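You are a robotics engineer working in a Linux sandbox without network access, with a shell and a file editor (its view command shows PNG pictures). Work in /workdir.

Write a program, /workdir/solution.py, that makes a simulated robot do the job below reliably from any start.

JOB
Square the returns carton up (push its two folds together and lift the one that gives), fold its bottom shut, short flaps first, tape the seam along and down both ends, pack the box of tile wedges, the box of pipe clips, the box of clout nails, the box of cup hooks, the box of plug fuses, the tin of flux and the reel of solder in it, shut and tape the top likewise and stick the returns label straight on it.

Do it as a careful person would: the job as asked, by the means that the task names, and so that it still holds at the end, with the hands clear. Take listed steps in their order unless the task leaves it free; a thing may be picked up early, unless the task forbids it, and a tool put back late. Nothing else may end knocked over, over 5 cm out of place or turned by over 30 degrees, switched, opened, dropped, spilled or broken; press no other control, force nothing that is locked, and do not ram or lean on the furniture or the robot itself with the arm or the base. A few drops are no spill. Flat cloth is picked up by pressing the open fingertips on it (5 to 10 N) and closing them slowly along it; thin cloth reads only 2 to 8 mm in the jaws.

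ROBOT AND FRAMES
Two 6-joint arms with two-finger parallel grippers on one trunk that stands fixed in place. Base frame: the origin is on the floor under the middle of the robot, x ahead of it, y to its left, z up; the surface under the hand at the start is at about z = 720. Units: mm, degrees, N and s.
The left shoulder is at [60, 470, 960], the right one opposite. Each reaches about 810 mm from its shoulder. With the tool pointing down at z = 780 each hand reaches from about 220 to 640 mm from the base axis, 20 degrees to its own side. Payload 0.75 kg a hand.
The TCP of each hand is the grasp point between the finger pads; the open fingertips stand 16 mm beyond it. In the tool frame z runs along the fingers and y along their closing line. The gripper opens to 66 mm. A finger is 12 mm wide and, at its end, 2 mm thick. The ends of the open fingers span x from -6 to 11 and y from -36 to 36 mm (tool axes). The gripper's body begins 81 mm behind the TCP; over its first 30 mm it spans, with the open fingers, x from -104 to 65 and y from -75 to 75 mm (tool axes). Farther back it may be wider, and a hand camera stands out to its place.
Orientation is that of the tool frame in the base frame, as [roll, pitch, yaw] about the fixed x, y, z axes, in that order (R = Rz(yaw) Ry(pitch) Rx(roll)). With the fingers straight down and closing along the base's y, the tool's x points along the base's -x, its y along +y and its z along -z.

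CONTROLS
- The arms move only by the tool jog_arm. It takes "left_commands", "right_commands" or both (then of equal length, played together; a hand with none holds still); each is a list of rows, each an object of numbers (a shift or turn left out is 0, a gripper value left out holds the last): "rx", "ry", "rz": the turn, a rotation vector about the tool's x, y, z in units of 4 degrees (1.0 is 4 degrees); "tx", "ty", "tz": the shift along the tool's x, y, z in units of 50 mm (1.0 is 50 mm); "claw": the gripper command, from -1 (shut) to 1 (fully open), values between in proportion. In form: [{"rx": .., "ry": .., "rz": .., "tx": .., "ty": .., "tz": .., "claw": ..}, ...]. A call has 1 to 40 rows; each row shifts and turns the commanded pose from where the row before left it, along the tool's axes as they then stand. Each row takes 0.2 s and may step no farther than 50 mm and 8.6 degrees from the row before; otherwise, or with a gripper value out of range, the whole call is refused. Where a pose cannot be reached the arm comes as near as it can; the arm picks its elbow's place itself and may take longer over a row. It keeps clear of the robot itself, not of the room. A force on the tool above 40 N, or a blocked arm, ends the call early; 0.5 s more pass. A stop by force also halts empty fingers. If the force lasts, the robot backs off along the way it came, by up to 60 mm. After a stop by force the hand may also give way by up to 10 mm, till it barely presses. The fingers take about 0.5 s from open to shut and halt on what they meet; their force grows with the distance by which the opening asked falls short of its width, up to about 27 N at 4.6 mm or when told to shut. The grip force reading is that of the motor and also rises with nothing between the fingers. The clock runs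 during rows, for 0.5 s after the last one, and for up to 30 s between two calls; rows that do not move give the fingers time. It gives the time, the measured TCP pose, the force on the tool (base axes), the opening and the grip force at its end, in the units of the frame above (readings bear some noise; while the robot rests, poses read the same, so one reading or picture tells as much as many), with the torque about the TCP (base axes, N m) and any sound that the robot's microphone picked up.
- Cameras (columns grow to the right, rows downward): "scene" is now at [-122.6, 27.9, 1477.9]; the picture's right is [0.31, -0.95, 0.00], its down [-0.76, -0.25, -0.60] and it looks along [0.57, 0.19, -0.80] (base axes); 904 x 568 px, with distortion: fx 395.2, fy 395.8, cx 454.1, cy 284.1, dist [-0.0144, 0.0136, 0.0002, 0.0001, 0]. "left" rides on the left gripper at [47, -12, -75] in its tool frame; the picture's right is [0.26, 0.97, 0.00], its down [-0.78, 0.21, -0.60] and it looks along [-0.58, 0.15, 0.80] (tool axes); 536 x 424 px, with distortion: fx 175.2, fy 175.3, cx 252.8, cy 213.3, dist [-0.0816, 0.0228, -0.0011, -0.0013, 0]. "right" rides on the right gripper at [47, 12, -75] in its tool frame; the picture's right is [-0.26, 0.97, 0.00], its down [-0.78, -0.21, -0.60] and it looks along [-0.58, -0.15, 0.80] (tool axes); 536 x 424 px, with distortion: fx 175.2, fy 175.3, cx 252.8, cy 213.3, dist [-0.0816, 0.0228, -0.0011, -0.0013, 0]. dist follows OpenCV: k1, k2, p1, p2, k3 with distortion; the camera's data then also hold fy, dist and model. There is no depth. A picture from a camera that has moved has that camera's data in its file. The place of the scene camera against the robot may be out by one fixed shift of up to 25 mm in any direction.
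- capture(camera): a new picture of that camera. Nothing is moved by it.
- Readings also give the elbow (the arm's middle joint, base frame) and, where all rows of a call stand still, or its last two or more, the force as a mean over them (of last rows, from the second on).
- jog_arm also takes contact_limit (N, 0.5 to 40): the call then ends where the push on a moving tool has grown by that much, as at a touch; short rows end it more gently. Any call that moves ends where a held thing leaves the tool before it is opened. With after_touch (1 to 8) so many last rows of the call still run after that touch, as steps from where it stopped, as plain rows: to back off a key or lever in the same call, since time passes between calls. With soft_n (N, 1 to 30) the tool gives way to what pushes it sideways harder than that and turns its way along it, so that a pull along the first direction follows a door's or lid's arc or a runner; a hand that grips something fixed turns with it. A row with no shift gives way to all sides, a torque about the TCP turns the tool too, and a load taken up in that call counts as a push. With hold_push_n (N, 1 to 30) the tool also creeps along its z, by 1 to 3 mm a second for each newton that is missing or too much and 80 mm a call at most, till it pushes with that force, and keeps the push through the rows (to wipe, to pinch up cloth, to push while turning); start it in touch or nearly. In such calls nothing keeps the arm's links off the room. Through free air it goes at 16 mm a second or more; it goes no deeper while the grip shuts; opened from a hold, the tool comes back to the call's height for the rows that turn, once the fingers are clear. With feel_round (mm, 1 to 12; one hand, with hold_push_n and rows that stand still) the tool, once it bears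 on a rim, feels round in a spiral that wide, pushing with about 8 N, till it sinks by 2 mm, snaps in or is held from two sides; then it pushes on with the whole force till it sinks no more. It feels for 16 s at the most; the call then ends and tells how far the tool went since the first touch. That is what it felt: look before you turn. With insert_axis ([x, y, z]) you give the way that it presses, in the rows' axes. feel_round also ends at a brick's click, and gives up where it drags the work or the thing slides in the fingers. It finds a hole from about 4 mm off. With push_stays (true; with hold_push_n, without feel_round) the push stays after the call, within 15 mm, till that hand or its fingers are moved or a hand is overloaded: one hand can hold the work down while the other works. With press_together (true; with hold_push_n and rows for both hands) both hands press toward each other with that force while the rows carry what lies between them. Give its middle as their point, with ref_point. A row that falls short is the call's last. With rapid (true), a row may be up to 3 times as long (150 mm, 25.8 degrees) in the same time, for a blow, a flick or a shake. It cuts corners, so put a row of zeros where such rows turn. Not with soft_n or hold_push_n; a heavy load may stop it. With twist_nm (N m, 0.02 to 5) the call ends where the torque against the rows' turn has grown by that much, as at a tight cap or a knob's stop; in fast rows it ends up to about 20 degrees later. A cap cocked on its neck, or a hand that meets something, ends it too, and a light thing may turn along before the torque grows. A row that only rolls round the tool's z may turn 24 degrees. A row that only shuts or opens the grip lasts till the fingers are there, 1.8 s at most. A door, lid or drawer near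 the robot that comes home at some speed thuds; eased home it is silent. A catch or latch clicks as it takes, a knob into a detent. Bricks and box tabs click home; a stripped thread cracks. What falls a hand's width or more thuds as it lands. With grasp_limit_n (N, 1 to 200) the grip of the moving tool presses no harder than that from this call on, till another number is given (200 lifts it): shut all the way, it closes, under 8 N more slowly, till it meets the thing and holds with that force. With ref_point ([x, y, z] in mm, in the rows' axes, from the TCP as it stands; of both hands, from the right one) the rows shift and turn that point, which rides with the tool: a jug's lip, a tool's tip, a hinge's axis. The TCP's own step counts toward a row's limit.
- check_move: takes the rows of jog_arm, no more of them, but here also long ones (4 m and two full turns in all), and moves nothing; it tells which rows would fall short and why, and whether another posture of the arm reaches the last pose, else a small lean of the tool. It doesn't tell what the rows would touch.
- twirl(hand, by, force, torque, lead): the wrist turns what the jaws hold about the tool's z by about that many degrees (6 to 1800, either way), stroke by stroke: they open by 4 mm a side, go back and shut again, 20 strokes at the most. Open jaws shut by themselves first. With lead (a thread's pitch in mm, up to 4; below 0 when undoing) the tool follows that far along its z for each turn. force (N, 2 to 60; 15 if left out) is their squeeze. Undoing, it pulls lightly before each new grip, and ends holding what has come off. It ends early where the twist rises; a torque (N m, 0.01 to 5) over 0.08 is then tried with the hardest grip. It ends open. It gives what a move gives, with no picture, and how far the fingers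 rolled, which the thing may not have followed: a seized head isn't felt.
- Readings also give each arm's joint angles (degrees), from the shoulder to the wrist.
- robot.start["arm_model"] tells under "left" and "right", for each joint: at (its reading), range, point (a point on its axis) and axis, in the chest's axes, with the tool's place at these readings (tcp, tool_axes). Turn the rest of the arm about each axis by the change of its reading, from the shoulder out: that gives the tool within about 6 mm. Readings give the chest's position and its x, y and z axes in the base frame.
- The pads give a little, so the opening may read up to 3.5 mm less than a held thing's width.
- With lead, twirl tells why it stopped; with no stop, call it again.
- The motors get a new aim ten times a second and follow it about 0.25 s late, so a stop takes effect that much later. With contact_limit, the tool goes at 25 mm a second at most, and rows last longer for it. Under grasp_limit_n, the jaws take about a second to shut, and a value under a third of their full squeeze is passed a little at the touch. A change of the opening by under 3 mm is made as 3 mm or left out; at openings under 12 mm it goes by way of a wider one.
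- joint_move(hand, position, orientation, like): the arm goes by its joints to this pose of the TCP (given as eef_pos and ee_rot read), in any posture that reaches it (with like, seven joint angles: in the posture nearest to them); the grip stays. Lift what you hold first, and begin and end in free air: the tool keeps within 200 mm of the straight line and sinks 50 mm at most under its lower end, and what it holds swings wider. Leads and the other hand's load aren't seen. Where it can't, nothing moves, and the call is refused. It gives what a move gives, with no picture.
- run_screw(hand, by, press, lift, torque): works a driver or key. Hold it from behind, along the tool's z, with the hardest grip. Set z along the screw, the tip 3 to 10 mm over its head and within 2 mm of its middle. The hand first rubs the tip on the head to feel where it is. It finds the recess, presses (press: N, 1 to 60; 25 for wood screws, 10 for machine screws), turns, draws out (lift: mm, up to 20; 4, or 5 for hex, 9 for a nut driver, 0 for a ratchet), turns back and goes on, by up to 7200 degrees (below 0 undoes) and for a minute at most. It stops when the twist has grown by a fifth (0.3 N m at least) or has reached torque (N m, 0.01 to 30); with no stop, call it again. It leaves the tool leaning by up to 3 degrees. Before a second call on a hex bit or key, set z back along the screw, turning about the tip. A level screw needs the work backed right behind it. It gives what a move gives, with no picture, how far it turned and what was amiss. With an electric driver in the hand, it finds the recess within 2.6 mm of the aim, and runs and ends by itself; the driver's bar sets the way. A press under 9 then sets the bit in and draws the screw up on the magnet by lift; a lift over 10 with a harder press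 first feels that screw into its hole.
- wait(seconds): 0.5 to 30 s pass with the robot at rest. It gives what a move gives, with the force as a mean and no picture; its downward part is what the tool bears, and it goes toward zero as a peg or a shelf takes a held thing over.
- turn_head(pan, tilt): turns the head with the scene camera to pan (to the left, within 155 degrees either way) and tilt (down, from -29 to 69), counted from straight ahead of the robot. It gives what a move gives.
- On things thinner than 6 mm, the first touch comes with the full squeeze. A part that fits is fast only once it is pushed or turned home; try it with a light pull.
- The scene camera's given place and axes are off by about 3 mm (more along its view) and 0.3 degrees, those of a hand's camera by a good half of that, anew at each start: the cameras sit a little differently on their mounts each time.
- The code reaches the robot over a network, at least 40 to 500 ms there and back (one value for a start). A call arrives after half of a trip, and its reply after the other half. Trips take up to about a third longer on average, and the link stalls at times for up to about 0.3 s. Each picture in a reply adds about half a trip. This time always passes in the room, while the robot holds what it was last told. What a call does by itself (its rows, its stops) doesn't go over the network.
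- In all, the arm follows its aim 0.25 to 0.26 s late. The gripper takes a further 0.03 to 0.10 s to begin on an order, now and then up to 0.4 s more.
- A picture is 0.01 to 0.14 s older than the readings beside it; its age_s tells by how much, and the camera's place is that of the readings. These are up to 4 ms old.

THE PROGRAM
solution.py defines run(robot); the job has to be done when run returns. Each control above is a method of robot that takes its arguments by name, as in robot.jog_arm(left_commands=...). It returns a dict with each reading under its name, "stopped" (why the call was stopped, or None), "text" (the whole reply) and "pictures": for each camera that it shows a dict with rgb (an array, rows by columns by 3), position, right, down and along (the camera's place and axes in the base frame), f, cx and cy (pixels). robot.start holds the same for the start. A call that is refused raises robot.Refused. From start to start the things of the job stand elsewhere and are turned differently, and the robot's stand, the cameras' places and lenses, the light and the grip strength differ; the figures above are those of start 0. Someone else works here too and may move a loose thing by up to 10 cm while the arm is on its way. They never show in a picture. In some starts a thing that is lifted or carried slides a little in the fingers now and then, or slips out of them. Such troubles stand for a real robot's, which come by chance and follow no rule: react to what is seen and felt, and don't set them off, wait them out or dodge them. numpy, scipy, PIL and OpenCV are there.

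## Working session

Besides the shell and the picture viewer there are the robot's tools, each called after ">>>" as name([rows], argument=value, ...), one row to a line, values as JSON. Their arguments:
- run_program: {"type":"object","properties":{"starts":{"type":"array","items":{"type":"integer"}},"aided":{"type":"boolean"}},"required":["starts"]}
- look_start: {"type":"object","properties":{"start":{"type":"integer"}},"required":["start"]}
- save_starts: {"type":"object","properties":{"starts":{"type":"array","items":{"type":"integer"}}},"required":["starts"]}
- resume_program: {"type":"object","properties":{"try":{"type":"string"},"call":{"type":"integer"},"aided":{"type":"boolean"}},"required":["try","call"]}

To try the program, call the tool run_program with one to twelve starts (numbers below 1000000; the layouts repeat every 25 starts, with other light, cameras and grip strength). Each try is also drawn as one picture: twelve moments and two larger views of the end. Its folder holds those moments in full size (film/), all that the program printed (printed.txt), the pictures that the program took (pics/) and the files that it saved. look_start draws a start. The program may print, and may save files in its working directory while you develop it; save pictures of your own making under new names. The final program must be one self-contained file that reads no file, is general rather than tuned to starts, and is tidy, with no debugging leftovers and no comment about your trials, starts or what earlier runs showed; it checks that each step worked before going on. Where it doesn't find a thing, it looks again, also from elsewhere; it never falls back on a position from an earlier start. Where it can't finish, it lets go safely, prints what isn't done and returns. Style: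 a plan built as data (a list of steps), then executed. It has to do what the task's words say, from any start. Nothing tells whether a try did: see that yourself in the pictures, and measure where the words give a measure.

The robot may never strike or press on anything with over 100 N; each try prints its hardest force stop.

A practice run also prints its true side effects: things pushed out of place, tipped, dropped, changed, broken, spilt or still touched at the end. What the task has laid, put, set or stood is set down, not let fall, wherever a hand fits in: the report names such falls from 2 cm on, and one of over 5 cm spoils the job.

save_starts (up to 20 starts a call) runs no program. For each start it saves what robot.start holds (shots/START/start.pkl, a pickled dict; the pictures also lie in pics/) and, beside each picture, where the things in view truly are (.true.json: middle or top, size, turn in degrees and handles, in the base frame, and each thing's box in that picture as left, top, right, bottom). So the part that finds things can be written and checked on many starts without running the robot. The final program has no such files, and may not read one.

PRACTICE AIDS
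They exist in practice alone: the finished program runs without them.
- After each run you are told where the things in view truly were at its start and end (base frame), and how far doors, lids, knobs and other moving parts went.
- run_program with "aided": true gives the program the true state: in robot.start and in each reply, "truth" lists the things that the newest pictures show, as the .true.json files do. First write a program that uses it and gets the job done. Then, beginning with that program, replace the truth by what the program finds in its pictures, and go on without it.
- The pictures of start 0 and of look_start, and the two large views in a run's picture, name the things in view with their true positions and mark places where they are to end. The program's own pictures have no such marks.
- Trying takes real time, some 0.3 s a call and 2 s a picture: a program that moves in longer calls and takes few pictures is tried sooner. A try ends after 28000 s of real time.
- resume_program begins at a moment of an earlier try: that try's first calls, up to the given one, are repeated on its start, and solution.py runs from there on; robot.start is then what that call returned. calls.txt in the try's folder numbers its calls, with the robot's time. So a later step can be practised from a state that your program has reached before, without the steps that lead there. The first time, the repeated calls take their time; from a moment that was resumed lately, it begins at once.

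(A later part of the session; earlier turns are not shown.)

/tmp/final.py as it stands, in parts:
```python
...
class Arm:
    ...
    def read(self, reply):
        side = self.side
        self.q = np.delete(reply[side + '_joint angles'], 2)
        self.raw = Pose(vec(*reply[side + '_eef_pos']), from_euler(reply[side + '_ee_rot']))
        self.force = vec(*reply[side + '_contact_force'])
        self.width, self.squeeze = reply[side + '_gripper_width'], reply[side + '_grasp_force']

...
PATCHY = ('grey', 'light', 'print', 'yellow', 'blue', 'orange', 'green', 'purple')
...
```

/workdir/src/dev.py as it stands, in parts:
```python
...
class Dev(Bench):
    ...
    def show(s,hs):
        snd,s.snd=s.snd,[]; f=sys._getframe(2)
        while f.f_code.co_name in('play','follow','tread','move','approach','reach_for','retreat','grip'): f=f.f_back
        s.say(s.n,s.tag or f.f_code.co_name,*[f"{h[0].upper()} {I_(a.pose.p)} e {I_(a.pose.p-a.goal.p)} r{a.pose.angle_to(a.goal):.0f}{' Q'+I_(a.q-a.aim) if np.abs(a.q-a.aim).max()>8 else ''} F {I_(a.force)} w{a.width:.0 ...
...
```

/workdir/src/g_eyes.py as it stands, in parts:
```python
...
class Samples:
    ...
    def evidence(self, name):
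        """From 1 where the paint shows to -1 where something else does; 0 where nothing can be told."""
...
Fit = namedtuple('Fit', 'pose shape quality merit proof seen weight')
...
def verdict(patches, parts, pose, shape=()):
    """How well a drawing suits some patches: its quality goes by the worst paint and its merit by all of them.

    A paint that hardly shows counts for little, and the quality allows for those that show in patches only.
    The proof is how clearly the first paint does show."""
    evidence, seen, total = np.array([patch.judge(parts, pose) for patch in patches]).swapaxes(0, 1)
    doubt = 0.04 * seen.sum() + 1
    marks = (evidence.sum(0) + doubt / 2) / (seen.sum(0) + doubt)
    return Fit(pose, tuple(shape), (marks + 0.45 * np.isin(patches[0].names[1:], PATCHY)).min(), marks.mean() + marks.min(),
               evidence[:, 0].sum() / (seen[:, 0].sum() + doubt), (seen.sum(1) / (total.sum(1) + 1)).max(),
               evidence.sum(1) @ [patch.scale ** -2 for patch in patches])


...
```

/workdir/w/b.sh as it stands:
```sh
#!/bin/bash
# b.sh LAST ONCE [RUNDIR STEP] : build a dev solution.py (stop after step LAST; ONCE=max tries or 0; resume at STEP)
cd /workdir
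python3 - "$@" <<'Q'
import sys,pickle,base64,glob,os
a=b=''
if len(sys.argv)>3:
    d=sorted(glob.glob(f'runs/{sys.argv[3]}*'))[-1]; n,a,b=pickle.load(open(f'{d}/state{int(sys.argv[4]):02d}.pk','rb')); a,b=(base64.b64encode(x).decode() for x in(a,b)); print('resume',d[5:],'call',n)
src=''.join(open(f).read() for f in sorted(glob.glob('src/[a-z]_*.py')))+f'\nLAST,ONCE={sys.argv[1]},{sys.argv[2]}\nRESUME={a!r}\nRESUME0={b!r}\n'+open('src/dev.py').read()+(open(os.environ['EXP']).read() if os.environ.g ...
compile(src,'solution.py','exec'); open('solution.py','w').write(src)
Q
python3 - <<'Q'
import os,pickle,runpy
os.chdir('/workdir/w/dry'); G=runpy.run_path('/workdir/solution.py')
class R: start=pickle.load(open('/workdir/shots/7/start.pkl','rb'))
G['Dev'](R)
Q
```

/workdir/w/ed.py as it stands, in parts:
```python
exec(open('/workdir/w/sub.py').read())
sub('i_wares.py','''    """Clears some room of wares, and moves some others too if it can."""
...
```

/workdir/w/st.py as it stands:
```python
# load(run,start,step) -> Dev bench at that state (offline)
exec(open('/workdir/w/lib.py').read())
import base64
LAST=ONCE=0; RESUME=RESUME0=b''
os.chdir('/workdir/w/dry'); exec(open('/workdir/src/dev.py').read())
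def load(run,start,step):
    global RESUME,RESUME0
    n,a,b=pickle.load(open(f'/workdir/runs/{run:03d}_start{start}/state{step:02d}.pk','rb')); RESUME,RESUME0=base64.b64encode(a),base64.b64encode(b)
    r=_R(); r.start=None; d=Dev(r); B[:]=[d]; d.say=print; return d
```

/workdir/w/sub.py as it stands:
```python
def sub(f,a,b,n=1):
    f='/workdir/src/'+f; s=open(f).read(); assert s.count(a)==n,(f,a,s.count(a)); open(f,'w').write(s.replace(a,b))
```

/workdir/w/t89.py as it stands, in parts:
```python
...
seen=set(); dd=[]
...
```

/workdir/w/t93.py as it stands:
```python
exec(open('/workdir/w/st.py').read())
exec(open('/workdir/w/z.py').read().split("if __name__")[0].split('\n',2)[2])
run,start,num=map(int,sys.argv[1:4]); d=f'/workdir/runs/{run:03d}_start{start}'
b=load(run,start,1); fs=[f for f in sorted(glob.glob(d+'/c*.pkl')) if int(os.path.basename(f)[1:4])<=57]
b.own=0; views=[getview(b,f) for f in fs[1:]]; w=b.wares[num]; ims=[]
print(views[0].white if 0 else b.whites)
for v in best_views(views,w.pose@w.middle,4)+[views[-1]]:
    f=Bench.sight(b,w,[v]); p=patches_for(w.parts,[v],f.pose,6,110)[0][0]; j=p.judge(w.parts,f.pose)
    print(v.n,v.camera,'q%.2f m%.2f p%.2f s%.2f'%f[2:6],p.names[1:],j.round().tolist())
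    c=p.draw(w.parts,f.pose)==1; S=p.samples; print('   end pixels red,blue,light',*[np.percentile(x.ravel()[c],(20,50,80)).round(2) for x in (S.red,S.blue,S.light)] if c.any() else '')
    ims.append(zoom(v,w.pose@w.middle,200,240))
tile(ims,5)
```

View /workdir/w/m.jpg

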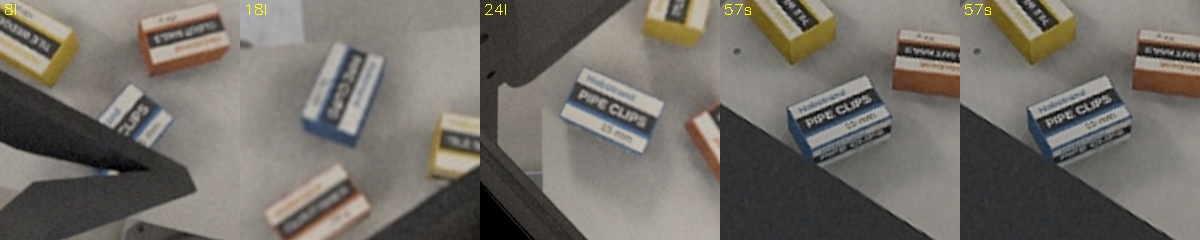

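```bash
cd /workdir; sed -i 's/b.own=0; views=\[getview(b,f) for f in fs\[1:\]\]/b.own=1; fs=[f for f in sorted(glob.glob(d+"\/c*.pkl")) if int(os.path.basename(f)[1:4])<=int(sys.argv[4])]; views=[getview(b,f) for f in fs[1:]]/; s/+\[views\[-1\]\]:/+[v for v in views if 56<v.n<63]:/; s/tile(ims,5)/tile(ims,4)/; s/^print(views.*//' w/t93.py; python3 w/t93.py 112 223 1 62
```

```text
18 left q0.52 m1.00 p0.29 s1.00 ['blue', 'dim', 'pale'] [[144.0, 630.0, 885.0], [392.0, 1215.0, 944.0], [392.0, 1215.0, 944.0]]
   end pixels red,blue,light [-0.34 -0.25 -0.14] [0.23 0.37 0.42] [-0.87 -0.79 -0.58]
57 scene q0.58 m1.27 p0.52 s1.00 ['blue', 'dim', 'pale'] [[170.0, 772.0, 749.0], [227.0, 1386.0, 849.0], [230.0, 1386.0, 849.0]]
   end pixels red,blue,light [-0.46 -0.38 -0.24] [0.31 0.42 0.47] [-1.07 -0.99 -0.89]
24 left q0.45 m1.06 p0.00 s0.98 ['blue', 'dim', 'pale'] [[0.0, 603.0, 964.0], [0.0, 1335.0, 1040.0], [0.0, 1346.0, 1077.0]]
   end pixels red,blue,light
59 left q0.55 m0.88 p-0.03 s1.00 ['blue', 'dim', 'pale'] [[-17.0, 685.0, 968.0], [59.0, 1250.0, 1123.0], [59.0, 1250.0, 1123.0]]
   end pixels red,blue,light [-0.17 -0.11 -0.08] [0.14 0.19 0.24] [-0.67 -0.57 -0.51]
57 scene q0.58 m1.27 p0.52 s1.00 ['blue', 'dim', 'pale'] [[170.0, 772.0, 749.0], [227.0, 1386.0, 849.0], [230.0, 1386.0, 849.0]]
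   end pixels red,blue,light [-0.46 -0.38 -0.24] [0.31 0.42 0.47] [-1.07 -0.99 -0.89]
59 left q0.55 m0.88 p-0.03 s1.00 ['blue', 'dim', 'pale'] [[-17.0, 685.0, 968.0], [59.0, 1250.0, 1123.0], [59.0, 1250.0, 1123.0]]
   end pixels red,blue,light [-0.17 -0.11 -0.08] [0.14 0.19 0.24] [-0.67 -0.57 -0.51]
62 left q0.81 m1.25 p0.00 s0.21 ['blue', 'dim', 'pale'] [[0.0, 247.0, 215.0], [0.0, 302.0, 224.0], [0.0, 1474.0, 1065.0]]
   end pixels red,blue,light
(480, 960, 3)
```

View /workdir/w/m.jpg

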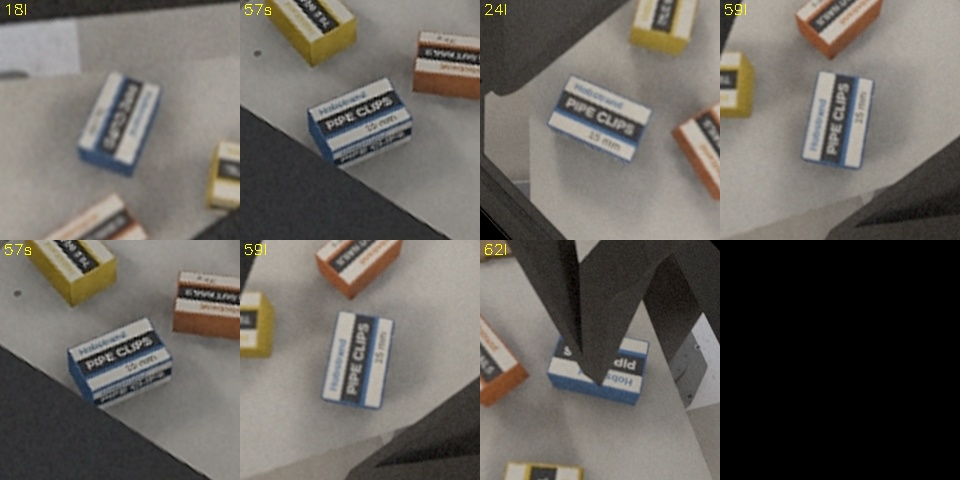

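```bash
cd /workdir; export OMP_NUM_THREADS=1 OPENBLAS_NUM_THREADS=1; (python3 w/t89.py 0 | tail -1 > /tmp/a0 & python3 w/t89.py 1 | tail -1 > /tmp/a1; wait); cat /tmp/a0 /tmp/a1; python3 - <<'E'
exec(open('/workdir/w/sub.py').read())
sub('g_eyes.py','''    The proof is how clearly the first paint does show."""''','''    The proof is how clearly the first paint does show in the best picture."""''')
sub('g_eyes.py','''    return Fit(pose, tuple(shape), (marks + 0.45 * np.isin(patches[0].names[1:], PATCHY)).min(), marks.mean() + marks.min(),
               evidence[:, 0].sum() / (seen[:, 0].sum() + doubt), (seen.sum(1) / (total.sum(1) + 1)).max(),
               evidence.sum(1) @ [patch.scale ** -2 for patch in patches])''','''    quality = (marks + 0.45 * np.isin(patches[0].names[1:], PATCHY)).min()
    proof = (evidence[:, 0] / (seen[:, 0] + 0.04 * total.sum(1) + 1)).max()
    return Fit(pose, tuple(shape), quality, marks.mean() + marks.min(), proof, (seen.sum(1) / (total.sum(1) + 1)).max(),
               evidence.sum(1) @ [patch.scale ** -2 for patch in patches])''')
E
(python3 w/t89.py 0 > /tmp/a0 & python3 w/t89.py 1 > /tmp/a1; wait); cat /tmp/a0 /tmp/a1 | cut -c1-260
```

```text
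[(('gone', 'falselead'), 20), (('gone', 'none'), 50), (('scene', 'FALSE'), 3), (('scene', 'falselead'), 2), (('scene', 'lead'), 12), (('scene', 'none'), 4), (('scene', 'sure'), 77), (('surve', 'falselead'), 1), (('surve', 'lead'), 20), (('surve', 'none'), 1), (('surve', 'sure'), 104)]
[(('gone', 'falselead'), 28), (('gone', 'none'), 42), (('scene', 'lead'), 15), (('scene', 'none'), 1), (('scene', 'sure'), 74), (('surve', 'lead'), 8), (('surve', 'sure'), 118)]
Still running in the background as job /tmp/bash_jobs.1000/7c6eb57c51dc (pid 28874).
```

```bash
tail -n +3 /tmp/bash_jobs.1000/7c6eb57c51dc/stdout | cut -c1-330
```

```text
(106, 156, 'scene8') tape gun none [ 338. -459.  720.] []
(106, 156, 'scene15') tape gun none [ 338. -459.  720.] []
(106, 158, 'scene8') reel of solder none [ 568. -393.  720.] []
(106, 161, 'survey') reel of solder FALSE [246. 303. 720.] ['330,410,41 q0.43 m1.05 p0.82 s1.00', '739,-269,82 q0.24 m0.42 p0.77 s1.00']
(106, 161, 'scene8') box of pipe clips none [246. 318. 720.] []
(106, 161, 'scene8') reel of solder FALSE [255. 300. 720.] ['329,409,35 q0.86 m1.40 p0.83 s1.00', '757,-282,81 q0.27 m0.73 p0.23 s1.00']
(104, 140, 'scene8') reel of solder FALSE [ 638. -126.  720.] ['239,187,106 q0.34 m0.88 p0.30 s0.68', '698,-146,88 q0.25 m0.79 p0.21 s0.90']
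(104, 142, 'scene8') box of plug fuses falselead [619.  89. 720.] ['242,-119,84 q0.37 m0.81 p0.00 s0.85']
(104, 144, 'scene8') reel of solder falselead [562.  59. 720.] ['728,-343,85 q0.17 m0.68 p0.13 s1.00', '558,95,-7 q0.14 m0.63 p0.11 s0.81']
(97, 138, 'scene8') reel of solder FALSE [621. -99. 720.] ['630,217,87 q0.32 m0.80 p0.29 s0.94', '740,-335,164 q-0.00 m0.40 p-0.04 s1.00']
(95, 126, 'survey') tin of flux none [316.  58. 720.] []
[(('gone', 'falselead'), 20), (('gone', 'none'), 50), (('scene', 'FALSE'), 3), (('scene', 'falselead'), 2), (('scene', 'lead'), 12), (('scene', 'none'), 4), (('scene', 'sure'), 77), (('surve', 'FALSE'), 1), (('surve', 'lead'), 9), (('surve', 'none'), 1), (('su
(106, 157, 'scene8') box of plug fuses none [ 300. -444.  720.] []
[(('gone', 'falselead'), 28), (('gone', 'none'), 42), (('scene', 'lead'), 15), (('scene', 'none'), 1), (('scene', 'sure'), 74), (('surve', 'lead'), 4), (('surve', 'sure'), 122)]
```

```bash
cd /workdir; w/b.sh 20 0
```

```text
(no output)
```

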